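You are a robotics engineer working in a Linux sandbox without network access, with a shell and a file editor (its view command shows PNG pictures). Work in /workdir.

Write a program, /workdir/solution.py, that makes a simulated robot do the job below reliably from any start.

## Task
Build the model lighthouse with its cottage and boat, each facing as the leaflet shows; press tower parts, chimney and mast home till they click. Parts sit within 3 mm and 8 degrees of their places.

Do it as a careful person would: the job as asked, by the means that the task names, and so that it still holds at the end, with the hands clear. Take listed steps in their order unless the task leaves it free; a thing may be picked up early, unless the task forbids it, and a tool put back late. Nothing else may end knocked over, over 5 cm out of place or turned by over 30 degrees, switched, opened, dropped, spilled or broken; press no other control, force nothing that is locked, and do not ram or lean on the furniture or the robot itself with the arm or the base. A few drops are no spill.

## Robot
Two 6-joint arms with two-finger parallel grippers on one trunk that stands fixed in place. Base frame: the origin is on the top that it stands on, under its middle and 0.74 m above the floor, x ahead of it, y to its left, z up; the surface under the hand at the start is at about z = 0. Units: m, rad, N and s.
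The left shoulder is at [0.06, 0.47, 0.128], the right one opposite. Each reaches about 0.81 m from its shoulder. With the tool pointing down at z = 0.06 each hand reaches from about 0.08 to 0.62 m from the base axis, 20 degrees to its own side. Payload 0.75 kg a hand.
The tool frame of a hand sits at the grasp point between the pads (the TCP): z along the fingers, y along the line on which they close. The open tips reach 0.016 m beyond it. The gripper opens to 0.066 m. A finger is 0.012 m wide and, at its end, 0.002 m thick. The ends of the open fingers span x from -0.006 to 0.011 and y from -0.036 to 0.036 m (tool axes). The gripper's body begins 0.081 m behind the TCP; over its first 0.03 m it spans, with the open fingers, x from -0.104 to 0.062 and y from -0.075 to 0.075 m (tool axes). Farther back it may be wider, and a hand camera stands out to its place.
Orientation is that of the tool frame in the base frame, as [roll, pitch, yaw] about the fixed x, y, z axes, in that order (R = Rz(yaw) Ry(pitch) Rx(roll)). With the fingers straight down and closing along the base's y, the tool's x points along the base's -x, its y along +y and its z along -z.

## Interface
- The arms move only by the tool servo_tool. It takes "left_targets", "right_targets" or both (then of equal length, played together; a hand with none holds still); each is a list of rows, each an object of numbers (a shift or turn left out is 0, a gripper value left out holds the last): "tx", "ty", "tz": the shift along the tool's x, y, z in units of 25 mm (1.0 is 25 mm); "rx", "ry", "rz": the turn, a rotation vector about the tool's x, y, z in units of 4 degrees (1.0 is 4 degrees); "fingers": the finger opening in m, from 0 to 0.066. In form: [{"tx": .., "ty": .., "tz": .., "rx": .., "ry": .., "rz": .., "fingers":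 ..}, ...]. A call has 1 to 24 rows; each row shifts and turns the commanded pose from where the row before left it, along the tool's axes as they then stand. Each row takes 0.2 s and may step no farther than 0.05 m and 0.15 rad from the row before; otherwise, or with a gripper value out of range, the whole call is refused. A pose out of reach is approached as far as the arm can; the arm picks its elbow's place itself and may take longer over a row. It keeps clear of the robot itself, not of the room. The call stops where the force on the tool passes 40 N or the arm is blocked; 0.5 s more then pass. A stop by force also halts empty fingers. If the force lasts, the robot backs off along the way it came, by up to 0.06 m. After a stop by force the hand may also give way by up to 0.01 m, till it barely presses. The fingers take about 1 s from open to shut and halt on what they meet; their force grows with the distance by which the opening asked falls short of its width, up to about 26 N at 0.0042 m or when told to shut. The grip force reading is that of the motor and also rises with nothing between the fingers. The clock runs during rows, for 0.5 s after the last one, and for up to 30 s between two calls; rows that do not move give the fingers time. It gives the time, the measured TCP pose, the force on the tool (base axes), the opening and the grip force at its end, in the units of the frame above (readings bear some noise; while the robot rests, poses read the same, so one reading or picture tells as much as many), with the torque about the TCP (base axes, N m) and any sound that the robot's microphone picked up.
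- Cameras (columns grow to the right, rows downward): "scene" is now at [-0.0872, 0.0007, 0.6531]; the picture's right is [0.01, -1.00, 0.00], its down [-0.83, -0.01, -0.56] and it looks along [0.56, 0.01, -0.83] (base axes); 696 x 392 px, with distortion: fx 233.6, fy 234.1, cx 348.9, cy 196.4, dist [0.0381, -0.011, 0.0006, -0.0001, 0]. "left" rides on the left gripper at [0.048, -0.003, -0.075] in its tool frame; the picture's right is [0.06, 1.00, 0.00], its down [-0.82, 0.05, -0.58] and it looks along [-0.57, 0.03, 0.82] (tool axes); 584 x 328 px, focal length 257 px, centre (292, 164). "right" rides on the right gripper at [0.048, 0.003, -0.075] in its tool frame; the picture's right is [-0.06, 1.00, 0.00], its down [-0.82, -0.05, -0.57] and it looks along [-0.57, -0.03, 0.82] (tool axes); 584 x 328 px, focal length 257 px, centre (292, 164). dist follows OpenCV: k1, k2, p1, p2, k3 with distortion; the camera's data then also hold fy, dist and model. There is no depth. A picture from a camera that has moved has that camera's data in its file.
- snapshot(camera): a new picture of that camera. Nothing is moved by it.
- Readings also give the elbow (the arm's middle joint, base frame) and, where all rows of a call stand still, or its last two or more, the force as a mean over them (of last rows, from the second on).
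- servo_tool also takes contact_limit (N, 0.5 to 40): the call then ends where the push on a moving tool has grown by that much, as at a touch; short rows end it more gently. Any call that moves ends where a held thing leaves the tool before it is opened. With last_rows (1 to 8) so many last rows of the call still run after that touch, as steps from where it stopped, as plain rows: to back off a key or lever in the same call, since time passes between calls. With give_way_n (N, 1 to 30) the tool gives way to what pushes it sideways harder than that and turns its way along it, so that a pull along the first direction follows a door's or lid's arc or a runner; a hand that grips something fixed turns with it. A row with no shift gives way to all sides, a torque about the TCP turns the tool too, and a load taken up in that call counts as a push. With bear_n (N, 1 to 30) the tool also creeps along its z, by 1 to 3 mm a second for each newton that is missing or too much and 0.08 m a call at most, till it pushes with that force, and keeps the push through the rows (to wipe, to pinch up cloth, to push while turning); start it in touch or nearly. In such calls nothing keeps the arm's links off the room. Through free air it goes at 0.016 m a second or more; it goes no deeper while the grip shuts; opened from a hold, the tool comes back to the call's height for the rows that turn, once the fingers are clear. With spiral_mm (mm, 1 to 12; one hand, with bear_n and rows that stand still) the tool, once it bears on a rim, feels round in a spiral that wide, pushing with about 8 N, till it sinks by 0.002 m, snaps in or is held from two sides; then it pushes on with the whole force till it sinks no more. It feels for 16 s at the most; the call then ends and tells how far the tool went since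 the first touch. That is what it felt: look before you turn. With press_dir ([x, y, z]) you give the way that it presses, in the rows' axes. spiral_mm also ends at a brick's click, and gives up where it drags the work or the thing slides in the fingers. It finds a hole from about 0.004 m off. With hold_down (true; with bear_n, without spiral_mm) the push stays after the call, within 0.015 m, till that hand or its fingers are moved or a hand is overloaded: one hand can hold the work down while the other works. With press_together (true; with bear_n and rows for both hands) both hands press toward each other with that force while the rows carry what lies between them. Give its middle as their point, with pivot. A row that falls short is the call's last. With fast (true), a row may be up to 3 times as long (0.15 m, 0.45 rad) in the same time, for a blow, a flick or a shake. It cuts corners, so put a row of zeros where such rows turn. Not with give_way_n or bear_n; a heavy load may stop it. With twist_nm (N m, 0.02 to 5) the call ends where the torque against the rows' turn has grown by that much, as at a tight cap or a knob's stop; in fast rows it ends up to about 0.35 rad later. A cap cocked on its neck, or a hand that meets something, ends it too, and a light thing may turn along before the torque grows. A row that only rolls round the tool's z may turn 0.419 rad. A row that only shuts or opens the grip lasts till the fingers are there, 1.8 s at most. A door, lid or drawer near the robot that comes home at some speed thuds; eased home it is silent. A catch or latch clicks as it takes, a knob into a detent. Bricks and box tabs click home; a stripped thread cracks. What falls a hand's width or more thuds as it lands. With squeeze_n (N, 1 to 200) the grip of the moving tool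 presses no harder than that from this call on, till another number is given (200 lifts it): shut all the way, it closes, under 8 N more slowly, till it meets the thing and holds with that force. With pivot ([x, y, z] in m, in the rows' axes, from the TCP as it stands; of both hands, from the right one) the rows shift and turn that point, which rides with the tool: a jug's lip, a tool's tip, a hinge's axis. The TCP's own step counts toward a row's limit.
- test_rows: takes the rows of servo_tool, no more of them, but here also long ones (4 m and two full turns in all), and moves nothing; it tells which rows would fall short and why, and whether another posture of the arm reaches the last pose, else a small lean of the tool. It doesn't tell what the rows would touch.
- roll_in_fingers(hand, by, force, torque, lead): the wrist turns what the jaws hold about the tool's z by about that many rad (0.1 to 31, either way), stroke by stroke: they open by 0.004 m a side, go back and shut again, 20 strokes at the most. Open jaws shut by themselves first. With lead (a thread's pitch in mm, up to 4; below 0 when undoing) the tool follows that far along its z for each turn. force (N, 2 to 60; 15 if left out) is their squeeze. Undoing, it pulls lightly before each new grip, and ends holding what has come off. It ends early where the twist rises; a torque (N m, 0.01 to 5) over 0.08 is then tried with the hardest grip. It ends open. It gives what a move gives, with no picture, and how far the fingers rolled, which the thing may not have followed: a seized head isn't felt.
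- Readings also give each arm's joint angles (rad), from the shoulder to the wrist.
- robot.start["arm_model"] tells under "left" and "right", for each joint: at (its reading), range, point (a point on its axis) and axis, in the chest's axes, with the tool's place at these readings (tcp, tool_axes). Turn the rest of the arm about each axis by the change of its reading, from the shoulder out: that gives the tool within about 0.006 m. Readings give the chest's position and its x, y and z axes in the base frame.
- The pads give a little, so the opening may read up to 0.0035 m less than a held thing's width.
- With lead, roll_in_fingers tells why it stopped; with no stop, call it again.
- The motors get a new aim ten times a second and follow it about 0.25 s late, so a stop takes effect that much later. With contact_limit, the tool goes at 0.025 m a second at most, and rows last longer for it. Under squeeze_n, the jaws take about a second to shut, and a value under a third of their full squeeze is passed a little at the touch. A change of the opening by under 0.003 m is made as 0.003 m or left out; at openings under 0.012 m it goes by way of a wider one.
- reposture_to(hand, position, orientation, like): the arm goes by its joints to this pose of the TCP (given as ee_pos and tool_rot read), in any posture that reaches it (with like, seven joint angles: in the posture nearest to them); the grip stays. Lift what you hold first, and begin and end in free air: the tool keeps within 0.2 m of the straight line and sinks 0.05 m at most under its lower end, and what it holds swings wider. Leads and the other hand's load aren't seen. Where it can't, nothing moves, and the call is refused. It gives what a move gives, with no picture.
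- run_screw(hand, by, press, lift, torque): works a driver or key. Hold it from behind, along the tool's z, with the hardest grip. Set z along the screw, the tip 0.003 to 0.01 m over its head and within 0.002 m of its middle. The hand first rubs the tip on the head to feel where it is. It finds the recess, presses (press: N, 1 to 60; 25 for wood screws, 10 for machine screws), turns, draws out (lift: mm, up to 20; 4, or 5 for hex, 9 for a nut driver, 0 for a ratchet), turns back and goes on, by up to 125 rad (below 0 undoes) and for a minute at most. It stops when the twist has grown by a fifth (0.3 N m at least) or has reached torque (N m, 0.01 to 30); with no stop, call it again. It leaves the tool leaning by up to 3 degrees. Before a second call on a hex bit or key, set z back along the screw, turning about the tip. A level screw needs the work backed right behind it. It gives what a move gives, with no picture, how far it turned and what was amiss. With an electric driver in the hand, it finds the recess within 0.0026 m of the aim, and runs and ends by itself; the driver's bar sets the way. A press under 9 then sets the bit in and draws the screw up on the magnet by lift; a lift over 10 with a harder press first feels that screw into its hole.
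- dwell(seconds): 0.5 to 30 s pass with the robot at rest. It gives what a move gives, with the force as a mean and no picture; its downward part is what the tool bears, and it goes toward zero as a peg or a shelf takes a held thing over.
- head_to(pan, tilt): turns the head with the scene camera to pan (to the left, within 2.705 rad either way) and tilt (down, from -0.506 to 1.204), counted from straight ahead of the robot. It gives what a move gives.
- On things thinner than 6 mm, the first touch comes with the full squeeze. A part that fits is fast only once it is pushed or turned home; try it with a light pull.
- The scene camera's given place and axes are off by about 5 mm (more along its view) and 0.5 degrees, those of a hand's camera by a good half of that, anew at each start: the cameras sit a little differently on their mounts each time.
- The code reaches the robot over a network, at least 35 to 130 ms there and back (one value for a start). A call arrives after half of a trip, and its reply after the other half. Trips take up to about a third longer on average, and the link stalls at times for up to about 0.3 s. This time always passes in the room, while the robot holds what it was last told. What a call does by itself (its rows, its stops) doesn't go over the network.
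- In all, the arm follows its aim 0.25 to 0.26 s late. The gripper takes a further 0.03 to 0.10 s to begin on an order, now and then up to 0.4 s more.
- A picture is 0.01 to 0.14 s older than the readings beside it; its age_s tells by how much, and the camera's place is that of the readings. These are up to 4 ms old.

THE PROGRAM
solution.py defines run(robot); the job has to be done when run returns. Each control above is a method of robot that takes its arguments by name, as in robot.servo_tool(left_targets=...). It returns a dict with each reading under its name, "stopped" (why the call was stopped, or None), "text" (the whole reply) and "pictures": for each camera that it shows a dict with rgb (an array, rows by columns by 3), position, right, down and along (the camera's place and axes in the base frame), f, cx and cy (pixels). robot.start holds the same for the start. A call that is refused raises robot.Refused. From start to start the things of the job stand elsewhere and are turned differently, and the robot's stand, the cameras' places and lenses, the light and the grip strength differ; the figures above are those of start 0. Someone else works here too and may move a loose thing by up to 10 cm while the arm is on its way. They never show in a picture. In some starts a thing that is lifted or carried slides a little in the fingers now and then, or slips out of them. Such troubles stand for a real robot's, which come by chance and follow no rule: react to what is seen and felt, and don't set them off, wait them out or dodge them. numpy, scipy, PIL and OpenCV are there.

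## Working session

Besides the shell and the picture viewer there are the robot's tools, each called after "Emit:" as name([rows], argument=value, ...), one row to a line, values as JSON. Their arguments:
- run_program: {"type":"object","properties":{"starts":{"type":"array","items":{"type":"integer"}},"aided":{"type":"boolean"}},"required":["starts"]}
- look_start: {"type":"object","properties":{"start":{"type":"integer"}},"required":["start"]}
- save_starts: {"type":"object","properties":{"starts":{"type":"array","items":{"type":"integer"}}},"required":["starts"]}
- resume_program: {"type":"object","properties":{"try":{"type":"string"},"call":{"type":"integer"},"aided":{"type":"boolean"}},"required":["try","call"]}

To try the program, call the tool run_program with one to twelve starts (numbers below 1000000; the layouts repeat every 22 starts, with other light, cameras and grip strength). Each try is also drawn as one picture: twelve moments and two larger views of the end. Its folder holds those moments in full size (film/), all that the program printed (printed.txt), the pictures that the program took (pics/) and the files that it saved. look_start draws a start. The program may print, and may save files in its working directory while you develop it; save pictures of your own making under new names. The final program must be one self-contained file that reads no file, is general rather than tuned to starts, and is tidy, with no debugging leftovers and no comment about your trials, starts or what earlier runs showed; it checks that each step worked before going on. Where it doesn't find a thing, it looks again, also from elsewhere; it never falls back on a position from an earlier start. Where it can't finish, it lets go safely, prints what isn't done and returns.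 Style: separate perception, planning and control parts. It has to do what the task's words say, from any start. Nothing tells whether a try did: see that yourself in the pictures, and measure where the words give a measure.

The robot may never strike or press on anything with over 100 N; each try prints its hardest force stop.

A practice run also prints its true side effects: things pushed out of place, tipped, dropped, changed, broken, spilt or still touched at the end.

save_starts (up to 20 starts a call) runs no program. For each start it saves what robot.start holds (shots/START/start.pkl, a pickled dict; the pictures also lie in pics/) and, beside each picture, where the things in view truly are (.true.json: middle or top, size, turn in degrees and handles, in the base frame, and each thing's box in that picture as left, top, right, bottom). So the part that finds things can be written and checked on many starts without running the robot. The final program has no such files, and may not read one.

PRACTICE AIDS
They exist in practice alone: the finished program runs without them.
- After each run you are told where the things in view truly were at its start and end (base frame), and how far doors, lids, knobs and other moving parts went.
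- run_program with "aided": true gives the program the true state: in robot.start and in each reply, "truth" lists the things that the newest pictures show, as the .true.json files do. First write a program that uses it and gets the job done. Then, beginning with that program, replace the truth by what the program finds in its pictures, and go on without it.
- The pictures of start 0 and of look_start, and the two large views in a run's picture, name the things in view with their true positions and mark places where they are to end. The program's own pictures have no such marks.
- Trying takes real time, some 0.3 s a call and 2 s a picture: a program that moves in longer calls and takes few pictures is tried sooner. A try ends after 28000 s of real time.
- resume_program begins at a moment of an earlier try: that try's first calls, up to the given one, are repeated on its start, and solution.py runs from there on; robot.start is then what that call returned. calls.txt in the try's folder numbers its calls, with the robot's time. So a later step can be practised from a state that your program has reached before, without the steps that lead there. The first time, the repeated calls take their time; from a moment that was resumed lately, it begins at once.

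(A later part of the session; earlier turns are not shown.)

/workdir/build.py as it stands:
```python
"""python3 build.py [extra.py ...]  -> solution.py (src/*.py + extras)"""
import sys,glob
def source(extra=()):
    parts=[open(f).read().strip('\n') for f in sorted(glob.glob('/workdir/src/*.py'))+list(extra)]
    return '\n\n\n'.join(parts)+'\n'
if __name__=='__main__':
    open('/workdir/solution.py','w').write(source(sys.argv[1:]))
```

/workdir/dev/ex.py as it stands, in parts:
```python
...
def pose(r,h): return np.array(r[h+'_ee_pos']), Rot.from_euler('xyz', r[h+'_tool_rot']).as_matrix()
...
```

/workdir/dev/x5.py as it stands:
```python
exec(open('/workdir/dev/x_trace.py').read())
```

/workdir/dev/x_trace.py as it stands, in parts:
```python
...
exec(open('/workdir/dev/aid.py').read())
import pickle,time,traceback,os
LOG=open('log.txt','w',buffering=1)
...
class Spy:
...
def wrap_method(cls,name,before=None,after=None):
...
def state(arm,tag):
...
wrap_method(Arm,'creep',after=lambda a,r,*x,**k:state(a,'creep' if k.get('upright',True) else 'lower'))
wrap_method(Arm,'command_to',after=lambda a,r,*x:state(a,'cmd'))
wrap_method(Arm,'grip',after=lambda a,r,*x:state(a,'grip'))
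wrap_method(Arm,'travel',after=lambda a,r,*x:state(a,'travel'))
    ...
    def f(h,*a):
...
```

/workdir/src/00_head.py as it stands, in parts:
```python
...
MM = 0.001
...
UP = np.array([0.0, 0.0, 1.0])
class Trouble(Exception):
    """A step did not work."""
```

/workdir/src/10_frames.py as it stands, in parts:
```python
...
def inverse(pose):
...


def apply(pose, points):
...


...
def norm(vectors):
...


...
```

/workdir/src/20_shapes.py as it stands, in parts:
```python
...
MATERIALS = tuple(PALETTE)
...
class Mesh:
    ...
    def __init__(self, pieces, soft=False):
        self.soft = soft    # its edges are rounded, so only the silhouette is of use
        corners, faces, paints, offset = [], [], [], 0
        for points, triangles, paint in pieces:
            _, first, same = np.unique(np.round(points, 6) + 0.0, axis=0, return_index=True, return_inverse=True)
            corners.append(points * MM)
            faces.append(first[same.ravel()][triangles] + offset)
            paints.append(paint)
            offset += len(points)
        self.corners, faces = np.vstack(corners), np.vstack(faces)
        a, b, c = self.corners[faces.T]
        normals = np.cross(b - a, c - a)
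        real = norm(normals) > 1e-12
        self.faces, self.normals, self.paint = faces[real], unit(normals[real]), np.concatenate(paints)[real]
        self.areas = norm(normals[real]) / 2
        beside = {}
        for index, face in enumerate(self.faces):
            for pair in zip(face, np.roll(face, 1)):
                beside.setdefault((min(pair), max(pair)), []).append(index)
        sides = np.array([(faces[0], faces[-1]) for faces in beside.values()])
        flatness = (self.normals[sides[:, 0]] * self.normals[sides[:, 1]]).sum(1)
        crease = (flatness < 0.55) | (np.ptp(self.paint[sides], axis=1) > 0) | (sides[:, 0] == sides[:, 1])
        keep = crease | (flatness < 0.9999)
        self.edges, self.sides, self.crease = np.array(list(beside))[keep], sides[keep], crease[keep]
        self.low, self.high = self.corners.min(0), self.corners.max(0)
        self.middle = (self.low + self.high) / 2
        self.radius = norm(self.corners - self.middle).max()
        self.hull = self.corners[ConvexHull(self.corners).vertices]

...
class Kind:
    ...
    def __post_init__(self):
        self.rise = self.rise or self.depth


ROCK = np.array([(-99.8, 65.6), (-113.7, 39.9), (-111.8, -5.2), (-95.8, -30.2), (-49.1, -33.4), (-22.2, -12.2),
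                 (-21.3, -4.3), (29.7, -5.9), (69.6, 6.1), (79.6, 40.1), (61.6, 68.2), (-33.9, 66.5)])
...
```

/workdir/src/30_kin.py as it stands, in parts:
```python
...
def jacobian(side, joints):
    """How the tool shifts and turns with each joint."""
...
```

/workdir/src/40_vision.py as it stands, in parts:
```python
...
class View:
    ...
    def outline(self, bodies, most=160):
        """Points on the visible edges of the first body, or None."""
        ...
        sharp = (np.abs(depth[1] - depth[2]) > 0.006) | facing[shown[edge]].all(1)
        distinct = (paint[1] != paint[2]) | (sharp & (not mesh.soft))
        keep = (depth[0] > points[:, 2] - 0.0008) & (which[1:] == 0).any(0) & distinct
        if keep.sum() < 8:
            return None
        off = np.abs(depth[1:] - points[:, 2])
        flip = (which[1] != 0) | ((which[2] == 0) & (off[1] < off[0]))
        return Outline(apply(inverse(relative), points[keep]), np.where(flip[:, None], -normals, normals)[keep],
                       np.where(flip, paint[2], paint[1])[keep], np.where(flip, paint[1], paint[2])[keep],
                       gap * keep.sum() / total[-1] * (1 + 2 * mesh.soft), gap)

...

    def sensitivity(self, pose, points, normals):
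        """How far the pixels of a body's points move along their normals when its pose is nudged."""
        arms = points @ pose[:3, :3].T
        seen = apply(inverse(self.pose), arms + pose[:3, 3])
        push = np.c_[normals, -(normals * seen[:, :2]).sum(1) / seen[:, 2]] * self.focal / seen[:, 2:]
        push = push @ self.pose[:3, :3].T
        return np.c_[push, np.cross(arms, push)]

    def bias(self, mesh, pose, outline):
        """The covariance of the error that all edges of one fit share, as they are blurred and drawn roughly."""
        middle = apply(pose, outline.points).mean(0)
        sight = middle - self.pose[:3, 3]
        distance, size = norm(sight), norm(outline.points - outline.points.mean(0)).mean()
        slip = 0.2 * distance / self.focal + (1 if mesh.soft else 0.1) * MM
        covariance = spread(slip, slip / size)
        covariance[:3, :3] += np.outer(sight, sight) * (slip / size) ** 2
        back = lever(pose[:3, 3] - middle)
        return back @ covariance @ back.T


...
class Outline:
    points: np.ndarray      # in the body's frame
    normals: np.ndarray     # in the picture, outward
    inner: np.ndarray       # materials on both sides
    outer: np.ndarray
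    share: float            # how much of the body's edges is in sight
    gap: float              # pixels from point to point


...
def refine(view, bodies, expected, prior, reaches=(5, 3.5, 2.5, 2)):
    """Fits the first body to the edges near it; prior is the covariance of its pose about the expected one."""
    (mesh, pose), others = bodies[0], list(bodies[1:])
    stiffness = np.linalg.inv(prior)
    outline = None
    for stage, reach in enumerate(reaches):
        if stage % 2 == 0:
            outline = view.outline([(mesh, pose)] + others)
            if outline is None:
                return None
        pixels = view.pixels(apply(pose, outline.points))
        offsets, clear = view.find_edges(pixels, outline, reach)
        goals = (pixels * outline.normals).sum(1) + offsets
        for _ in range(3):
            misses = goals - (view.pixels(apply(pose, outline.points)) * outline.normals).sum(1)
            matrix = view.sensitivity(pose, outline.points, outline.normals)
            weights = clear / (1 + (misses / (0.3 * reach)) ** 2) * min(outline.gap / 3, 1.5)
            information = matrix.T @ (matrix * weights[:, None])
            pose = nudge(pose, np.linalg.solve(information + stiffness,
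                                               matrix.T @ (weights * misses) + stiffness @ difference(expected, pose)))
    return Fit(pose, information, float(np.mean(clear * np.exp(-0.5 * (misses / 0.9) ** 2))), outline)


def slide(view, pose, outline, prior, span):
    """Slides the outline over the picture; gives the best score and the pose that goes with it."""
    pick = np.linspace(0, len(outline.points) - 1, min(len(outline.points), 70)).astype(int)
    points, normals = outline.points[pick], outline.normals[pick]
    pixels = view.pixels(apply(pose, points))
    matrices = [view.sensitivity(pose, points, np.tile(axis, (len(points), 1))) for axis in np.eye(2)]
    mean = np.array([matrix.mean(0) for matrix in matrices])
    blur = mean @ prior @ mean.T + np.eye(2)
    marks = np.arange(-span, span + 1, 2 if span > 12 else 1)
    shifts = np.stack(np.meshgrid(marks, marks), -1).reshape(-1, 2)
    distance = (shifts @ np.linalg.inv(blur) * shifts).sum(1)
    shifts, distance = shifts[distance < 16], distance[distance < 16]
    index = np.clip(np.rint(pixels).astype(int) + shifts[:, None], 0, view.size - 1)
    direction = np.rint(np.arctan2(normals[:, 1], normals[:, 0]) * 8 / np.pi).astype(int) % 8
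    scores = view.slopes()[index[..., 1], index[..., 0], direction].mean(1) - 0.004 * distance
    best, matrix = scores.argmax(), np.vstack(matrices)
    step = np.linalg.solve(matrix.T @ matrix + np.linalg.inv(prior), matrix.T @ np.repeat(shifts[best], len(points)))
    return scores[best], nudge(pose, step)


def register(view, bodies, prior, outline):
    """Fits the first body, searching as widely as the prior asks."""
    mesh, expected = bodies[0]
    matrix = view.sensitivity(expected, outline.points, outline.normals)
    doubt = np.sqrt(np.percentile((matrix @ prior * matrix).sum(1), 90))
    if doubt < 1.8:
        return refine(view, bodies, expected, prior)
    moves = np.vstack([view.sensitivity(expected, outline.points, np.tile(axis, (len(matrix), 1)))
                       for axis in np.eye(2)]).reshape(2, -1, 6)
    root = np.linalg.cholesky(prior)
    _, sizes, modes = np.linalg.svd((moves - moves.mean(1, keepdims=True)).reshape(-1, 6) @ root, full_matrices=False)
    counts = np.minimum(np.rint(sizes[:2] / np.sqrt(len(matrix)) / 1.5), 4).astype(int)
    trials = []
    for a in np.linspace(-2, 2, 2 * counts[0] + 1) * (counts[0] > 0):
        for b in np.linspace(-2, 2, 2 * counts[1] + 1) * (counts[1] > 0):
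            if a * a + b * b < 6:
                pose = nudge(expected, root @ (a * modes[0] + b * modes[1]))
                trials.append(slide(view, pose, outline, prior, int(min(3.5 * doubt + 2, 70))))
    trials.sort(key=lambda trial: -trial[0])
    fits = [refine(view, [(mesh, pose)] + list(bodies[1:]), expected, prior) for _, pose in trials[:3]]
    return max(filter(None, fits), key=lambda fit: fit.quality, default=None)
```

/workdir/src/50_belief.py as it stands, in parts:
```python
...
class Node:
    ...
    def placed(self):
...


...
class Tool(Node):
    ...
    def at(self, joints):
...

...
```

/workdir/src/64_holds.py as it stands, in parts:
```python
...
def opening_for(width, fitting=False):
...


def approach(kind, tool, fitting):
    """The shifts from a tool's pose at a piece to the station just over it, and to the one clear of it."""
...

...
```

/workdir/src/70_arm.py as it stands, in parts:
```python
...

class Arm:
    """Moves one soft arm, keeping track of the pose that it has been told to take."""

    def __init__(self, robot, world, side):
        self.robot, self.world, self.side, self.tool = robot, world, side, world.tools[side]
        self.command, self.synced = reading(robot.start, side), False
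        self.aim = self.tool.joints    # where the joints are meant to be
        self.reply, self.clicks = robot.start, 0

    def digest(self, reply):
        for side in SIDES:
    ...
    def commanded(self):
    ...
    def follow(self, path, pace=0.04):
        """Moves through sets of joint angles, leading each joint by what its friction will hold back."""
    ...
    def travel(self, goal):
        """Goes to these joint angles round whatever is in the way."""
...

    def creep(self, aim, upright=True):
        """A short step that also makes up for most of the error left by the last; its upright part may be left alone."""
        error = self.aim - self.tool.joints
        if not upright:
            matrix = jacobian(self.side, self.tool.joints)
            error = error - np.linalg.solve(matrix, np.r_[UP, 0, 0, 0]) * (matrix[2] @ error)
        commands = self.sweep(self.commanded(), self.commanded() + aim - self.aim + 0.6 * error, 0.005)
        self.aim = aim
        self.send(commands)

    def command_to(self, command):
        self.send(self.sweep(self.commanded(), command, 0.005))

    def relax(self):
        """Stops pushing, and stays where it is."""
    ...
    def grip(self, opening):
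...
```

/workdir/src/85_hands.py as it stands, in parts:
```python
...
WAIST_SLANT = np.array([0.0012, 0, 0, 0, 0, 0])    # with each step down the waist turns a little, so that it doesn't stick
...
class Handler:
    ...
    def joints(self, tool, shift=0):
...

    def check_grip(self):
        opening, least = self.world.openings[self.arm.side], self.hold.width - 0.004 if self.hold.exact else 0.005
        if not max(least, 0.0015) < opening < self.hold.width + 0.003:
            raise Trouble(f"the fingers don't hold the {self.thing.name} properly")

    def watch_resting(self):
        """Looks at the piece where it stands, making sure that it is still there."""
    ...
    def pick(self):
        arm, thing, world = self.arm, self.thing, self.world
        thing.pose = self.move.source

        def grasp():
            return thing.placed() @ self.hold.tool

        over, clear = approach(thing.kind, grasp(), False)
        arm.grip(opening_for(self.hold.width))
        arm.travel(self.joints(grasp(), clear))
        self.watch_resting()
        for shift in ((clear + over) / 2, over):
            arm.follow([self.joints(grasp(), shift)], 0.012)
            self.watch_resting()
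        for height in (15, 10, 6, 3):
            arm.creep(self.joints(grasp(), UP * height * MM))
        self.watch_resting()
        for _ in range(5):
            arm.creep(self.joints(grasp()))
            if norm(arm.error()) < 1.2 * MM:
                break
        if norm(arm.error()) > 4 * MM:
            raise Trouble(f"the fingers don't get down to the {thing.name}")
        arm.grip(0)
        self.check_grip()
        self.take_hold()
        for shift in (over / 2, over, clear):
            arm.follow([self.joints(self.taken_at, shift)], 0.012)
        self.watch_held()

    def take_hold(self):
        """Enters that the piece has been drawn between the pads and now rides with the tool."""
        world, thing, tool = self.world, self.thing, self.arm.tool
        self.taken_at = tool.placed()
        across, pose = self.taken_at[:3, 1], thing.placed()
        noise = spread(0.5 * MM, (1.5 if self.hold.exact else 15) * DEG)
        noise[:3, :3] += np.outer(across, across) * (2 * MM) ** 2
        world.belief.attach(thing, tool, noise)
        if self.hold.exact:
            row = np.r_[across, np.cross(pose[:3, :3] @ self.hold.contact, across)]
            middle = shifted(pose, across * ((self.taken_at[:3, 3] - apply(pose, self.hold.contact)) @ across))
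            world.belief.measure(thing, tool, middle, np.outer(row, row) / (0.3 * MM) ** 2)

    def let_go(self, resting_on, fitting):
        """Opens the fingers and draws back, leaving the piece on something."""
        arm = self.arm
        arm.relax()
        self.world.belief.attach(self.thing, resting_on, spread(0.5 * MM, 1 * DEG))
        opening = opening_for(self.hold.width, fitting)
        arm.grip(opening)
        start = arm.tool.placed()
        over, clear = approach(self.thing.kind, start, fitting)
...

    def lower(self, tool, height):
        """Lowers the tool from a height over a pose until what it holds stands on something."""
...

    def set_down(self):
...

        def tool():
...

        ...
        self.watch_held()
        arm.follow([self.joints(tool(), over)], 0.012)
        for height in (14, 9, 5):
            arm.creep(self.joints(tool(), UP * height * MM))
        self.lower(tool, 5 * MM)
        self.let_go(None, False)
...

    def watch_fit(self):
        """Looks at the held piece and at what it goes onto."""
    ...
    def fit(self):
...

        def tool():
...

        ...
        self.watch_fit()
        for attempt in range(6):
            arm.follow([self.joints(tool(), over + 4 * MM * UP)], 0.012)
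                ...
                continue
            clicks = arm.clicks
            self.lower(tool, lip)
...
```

```bash
cd /workdir && cat > dev/ed.py <<'E'
def sub(path,old,new,n=1):
    path='/workdir/'+(path if '/' in path else [f'src/{f}' for f in __import__('os').listdir('/workdir/src') if f.startswith(path)][0])
    s=open(path).read(); assert s.count(old)==n,(path,old,s.count(old)); open(path,'w').write(s.replace(old,new))
def between(path,start,end,new):
    path='/workdir/'+(path if '/' in path else [f'src/{f}' for f in __import__('os').listdir('/workdir/src') if f.startswith(path)][0])
    s=open(path).read(); assert s.count(start)==1,(start,s.count(start)); a=s.index(start); b=len(s) if end is None else s.index(end,a+1); open(path,'w').write(s[:a]+new+s[b:])
E
PYTHONPATH=dev python3 - <<'E'
from ed import *
sub('20','''        self.low, self.high = self.corners''','''        self.turned = np.zeros(len(self.edges), bool)    # the edges that look the same however it is turned about its axis
        self.low, self.high = self.corners''')
sub('20','''        self.rise = self.rise or self.depth
''','''        self.rise = self.rise or self.depth
        if self.round or self.facings > 4:
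            self.mesh.turned = self.mesh.paint[self.mesh.sides[:, 0]] != MATERIALS.index("navy")
''')
sub('40','''np.where(flip, paint[2], paint[1])[keep], np.where(flip, paint[1], paint[2])[keep],
                       gap''','''mesh.turned[shown[edge]][keep], gap''')
sub('40','''    inner: np.ndarray       # materials on both sides
    outer: np.ndarray
''','''    turned: np.ndarray      # whether a point's edge stays where it is when the body turns about its axis
''')
between('40','    def sensitivity(self','    def bias','''    def sensitivity(self, pose, outline, direction=None):
        """How far an outline's pixels move along their normals, or a given direction, when the body's pose is nudged."""
        normals = outline.normals if direction is None else np.tile(direction, (len(outline.points), 1))
        arms, axis = outline.points @ pose[:3, :3].T, pose[:3, 2]
        seen = apply(inverse(self.pose), arms + pose[:3, 3])
        push = np.c_[normals, -(normals * seen[:, :2]).sum(1) / seen[:, 2]] * self.focal / seen[:, 2:]
        push = push @ self.pose[:3, :3].T
        twist = np.cross(arms, push)
        return np.c_[push, twist - np.outer(twist @ axis * outline.turned, axis)]

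''')
sub('40','view.sensitivity(pose, outline.points, outline.normals)','view.sensitivity(pose, outline)')
sub('40','view.sensitivity(pose, points, np.tile(axis, (len(points), 1))) for','view.sensitivity(pose, outline, axis)[pick] for')
sub('40','view.sensitivity(expected, outline.points, outline.normals)','view.sensitivity(expected, outline)')
sub('40','''np.vstack([view.sensitivity(expected, outline.points, np.tile(axis, (len(matrix), 1)))
                       for axis in np.eye(2)]).reshape(2, -1, 6)''','np.array([view.sensitivity(expected, outline, axis) for axis in np.eye(2)])')
between('70','    def creep','    def command_to','''    def creep(self, aim, upright=True):
        """A short step that also makes up for most of the error left by the last; its upright part may be left alone."""
        error, now = self.aim - self.tool.joints, self.commanded()
        if not upright:
            matrix = jacobian(self.side, self.tool.joints)
            error = error - np.linalg.solve(matrix, np.r_[UP, 0, 0, 0]) * (matrix[2] @ error)
        command = now + aim - self.aim + 0.6 * error
        way = aim[1] - self.tool.joints[1]
        if abs(way) > 0.003:
            command[1] = max(command[1], aim[1] + SHOULDER_SLACK[1]) if way > 0 else min(command[1], aim[1] + SHOULDER_SLACK[0])
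        self.aim = aim
        self.command_to(command)

''')
sub('70','''

class Arm:''','''SHOULDER_SLACK = (-0.024, -0.009)    # a shoulder whose command leads it by anything between these stays put


class Arm:''')
between('85','        over, clear = approach(thing.kind, grasp(), False)','        arm.grip(0)','''        over, clear = approach(thing.kind, grasp(), False)
        arm.grip(opening_for(self.hold.width))
        arm.travel(self.joints(grasp(), clear))
        for start, end, steps in ((clear, (clear + over) / 2, 2), ((clear + over) / 2, over, 3), (over, 3 * MM * UP, 4)):
            self.watch_resting()
            self.glide(grasp, start, end, steps)
        self.watch_resting()
        for _ in range(5):
            arm.creep(self.joints(grasp()))
            if norm(arm.error()) < 1.2 * MM:
                break
        if norm(arm.error()) > 4 * MM:
            raise Trouble(f"the fingers don't get down to the {thing.name}")
''')
sub('85','''        for shift in (over / 2, over, clear):
            arm.follow([self.joints(self.taken_at, shift)], 0.012)
''','''        self.draw_back(over, clear)
''')
sub('85','''    def check_grip''','''    def glide(self, tool, start, end, steps):
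        """Creeps along a line of shifts from a pose that may change as more becomes known."""
        for shift in np.linspace(start, end, steps + 1)[1:]:
            self.arm.creep(self.joints(tool(), shift))

    def draw_back(self, over, clear):
        start = self.arm.tool.at(self.arm.aim)
        self.glide(lambda: start, 0 * over, over, 4)
        self.arm.follow([self.joints(start, clear)], 0.012)

    def check_grip''')
between('85','        self.taken_at = tool.placed()','        noise = spread','''        centre, across, pose = tool.placed()[:3, 3], tool.placed()[:3, 1], thing.placed()
''')
sub('85','(self.taken_at[:3, 3] - apply','(centre - apply')
between('85','        opening = opening_for(self.hold.width, fitting)','    def lower','''        arm.grip(opening_for(self.hold.width, fitting))
        self.draw_back(*approach(self.thing.kind, arm.tool.placed(), fitting))

''')
sub('85','''        arm.follow([self.joints(tool(), over)], 0.012)
        for height in (14, 9, 5):
            arm.creep(self.joints(tool(), UP * height * MM))
''','''        self.glide(tool, clear, over, 4)
        self.glide(tool, over, 5 * MM * UP, 3)
''')
between('85','        for attempt in range(6):','            clicks = arm.clicks','''        self.glide(tool, clear, over, 4)
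        lip = (kind.rise + 2.5) * MM
        for attempt in range(8):
            self.watch_fit()
            for step in (3, 2, 1, 0):
                arm.creep(self.joints(tool(), UP * (lip + 3 * MM * step)) - step * WAIST_SLANT)
                if step == 1:
                    self.watch_fit()
            for _ in range(8):
                if norm(arm.error()[:2]) < 0.7 * MM and abs(arm.error()[2]) < 1.5 * MM:
                    break
                arm.creep(self.joints(tool(), UP * lip))
''')
sub('85','''            arm.relax()
        else:
            arm.follow([self.joints(tool(), clear)], 0.012)
''','''            arm.relax()
            self.glide(tool, UP * lip, over, 2)
        else:
            self.glide(tool, over, clear, 2)
''')
sub('dev/x_trace.py','''wrap_method(Arm,'command_to',after=lambda a,r,*x:state(a,'cmd'))
''','''wrap_method(Arm,'command_to',after=lambda a,r,*x:state(a,'cmd') if sys._getframe(2).f_code.co_name!='creep' else 0)
''')
sub('dev/x_trace.py','import pickle,time','import sys,pickle,time')
E
python3 build.py dev/x5.py && python3 -c "import solution"; rm -f log.txt
```

```text
(no output)
```

Emit:
run_program(starts=[0], aided=true)

```text
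start 0: the program ran to its end; ended at 317 s after 236 calls; force stops 0; side effects: none; picture: runs/022_start0/film.png
truly, at the start (base frame, m): model island middle [0.52, -0.01, 0.02], turned 90.0 degrees; model beacon middle [0.637, -0.3, 0.02], turned 91.0 degrees; model cottage middle [0.396, 0.059, 0.018], turned -36.0 degrees; cottage roof middle [0.422, 0.295, 0.023], turned -12.0 degrees; model fishing boat middle [0.528, 0.366, 0.018], turned -128.0 degrees; wheelhouse middle [0.603, 0.241, 0.014], turned -98.0 degrees; tower foot middle [0.441, -0.23, 0.028], turned 76.0 degrees; wide red tower ring middle [0.538, -0.384, 0.026], turned 91.0 degrees; wide white tower ring middle [0.631, -0.223, 0.026], turned 91.0 degrees; narrow red tower ring middle [0.532, -0.299, 0.026], turned 91.0 degrees; narrow white tower ring middle [0.638, -0.378, 0.026], turned 91.0 degrees; tower gallery middle [0.438, -0.385, 0.015], turned 91.0 degrees; lantern glass middle [0.437, -0.305, 0.023], turned 91.0 degrees; lantern dome middle [0.536, -0.219, 0.024], turned 91.0 degrees; model chimney middle [0.684, 0.086, 0.007], turned -141.0 degrees; model mast middle [0.627, 0.204, 0.036], turned 89.0 degrees
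truly, at the end (base frame, m): model island middle [0.52, -0.01, 0.02], turned 90.0 degrees; model cottage middle [0.396, 0.059, 0.018], turned -36.0 degrees; cottage roof middle [0.422, 0.295, 0.023], turned -12.0 degrees; model fishing boat middle [0.528, 0.366, 0.018], turned -128.0 degrees; wheelhouse middle [0.603, 0.241, 0.014], turned -98.0 degrees; tower foot middle [0.502, -0.076, 0.054], turned 90.0 degrees; wide red tower ring middle [0.502, -0.076, 0.09], turned 132.0 degrees; wide white tower ring middle [0.562, -0.188, 0.031], turned 153.0 degrees; narrow red tower ring middle [0.532, -0.299, 0.026], turned 91.0 degrees; narrow white tower ring middle [0.638, -0.378, 0.026], turned 91.0 degrees; tower gallery middle [0.438, -0.385, 0.015], turned 91.0 degrees; lantern glass middle [0.437, -0.305, 0.023], turned 91.0 degrees; lantern dome middle [0.536, -0.219, 0.024], turned 91.0 degrees; model chimney middle [0.684, 0.086, 0.007], turned -141.0 degrees; model mast middle [0.627, 0.204, 0.036], turned 89.0 degrees; first lighthouse tray middle [0.537, -0.304, 0.007], turned 91.0 degrees
^^^^^^^^^
  File "solution.py", line 1751, in send
    self.digest(reply)
    ~~~~~~~~~~~^^^^^^^
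  File "solution.py", line 1736, in digest
    raise Trouble(reply["stopped"])
<run_path>.Trouble: stopped in row 7 (right hand): the held thing left the tool; the commanded pose is now the measured one

calls 236 real 351
```

```bash
cd /workdir && wc -l src/*.py && ls runs | tail -5
```

```text
    25 src/00_head.py
    74 src/10_frames.py
   294 src/20_shapes.py
    67 src/30_kin.py
   308 src/40_vision.py
   143 src/50_belief.py
   192 src/55_world.py
   161 src/58_search.py
   169 src/60_room.py
   255 src/64_holds.py
   125 src/70_arm.py
   159 src/80_scout.py
   194 src/85_hands.py
    49 src/90_job.py
  2215 total
018_start0
019_start0
020_start0
021_start0
022_start0
```

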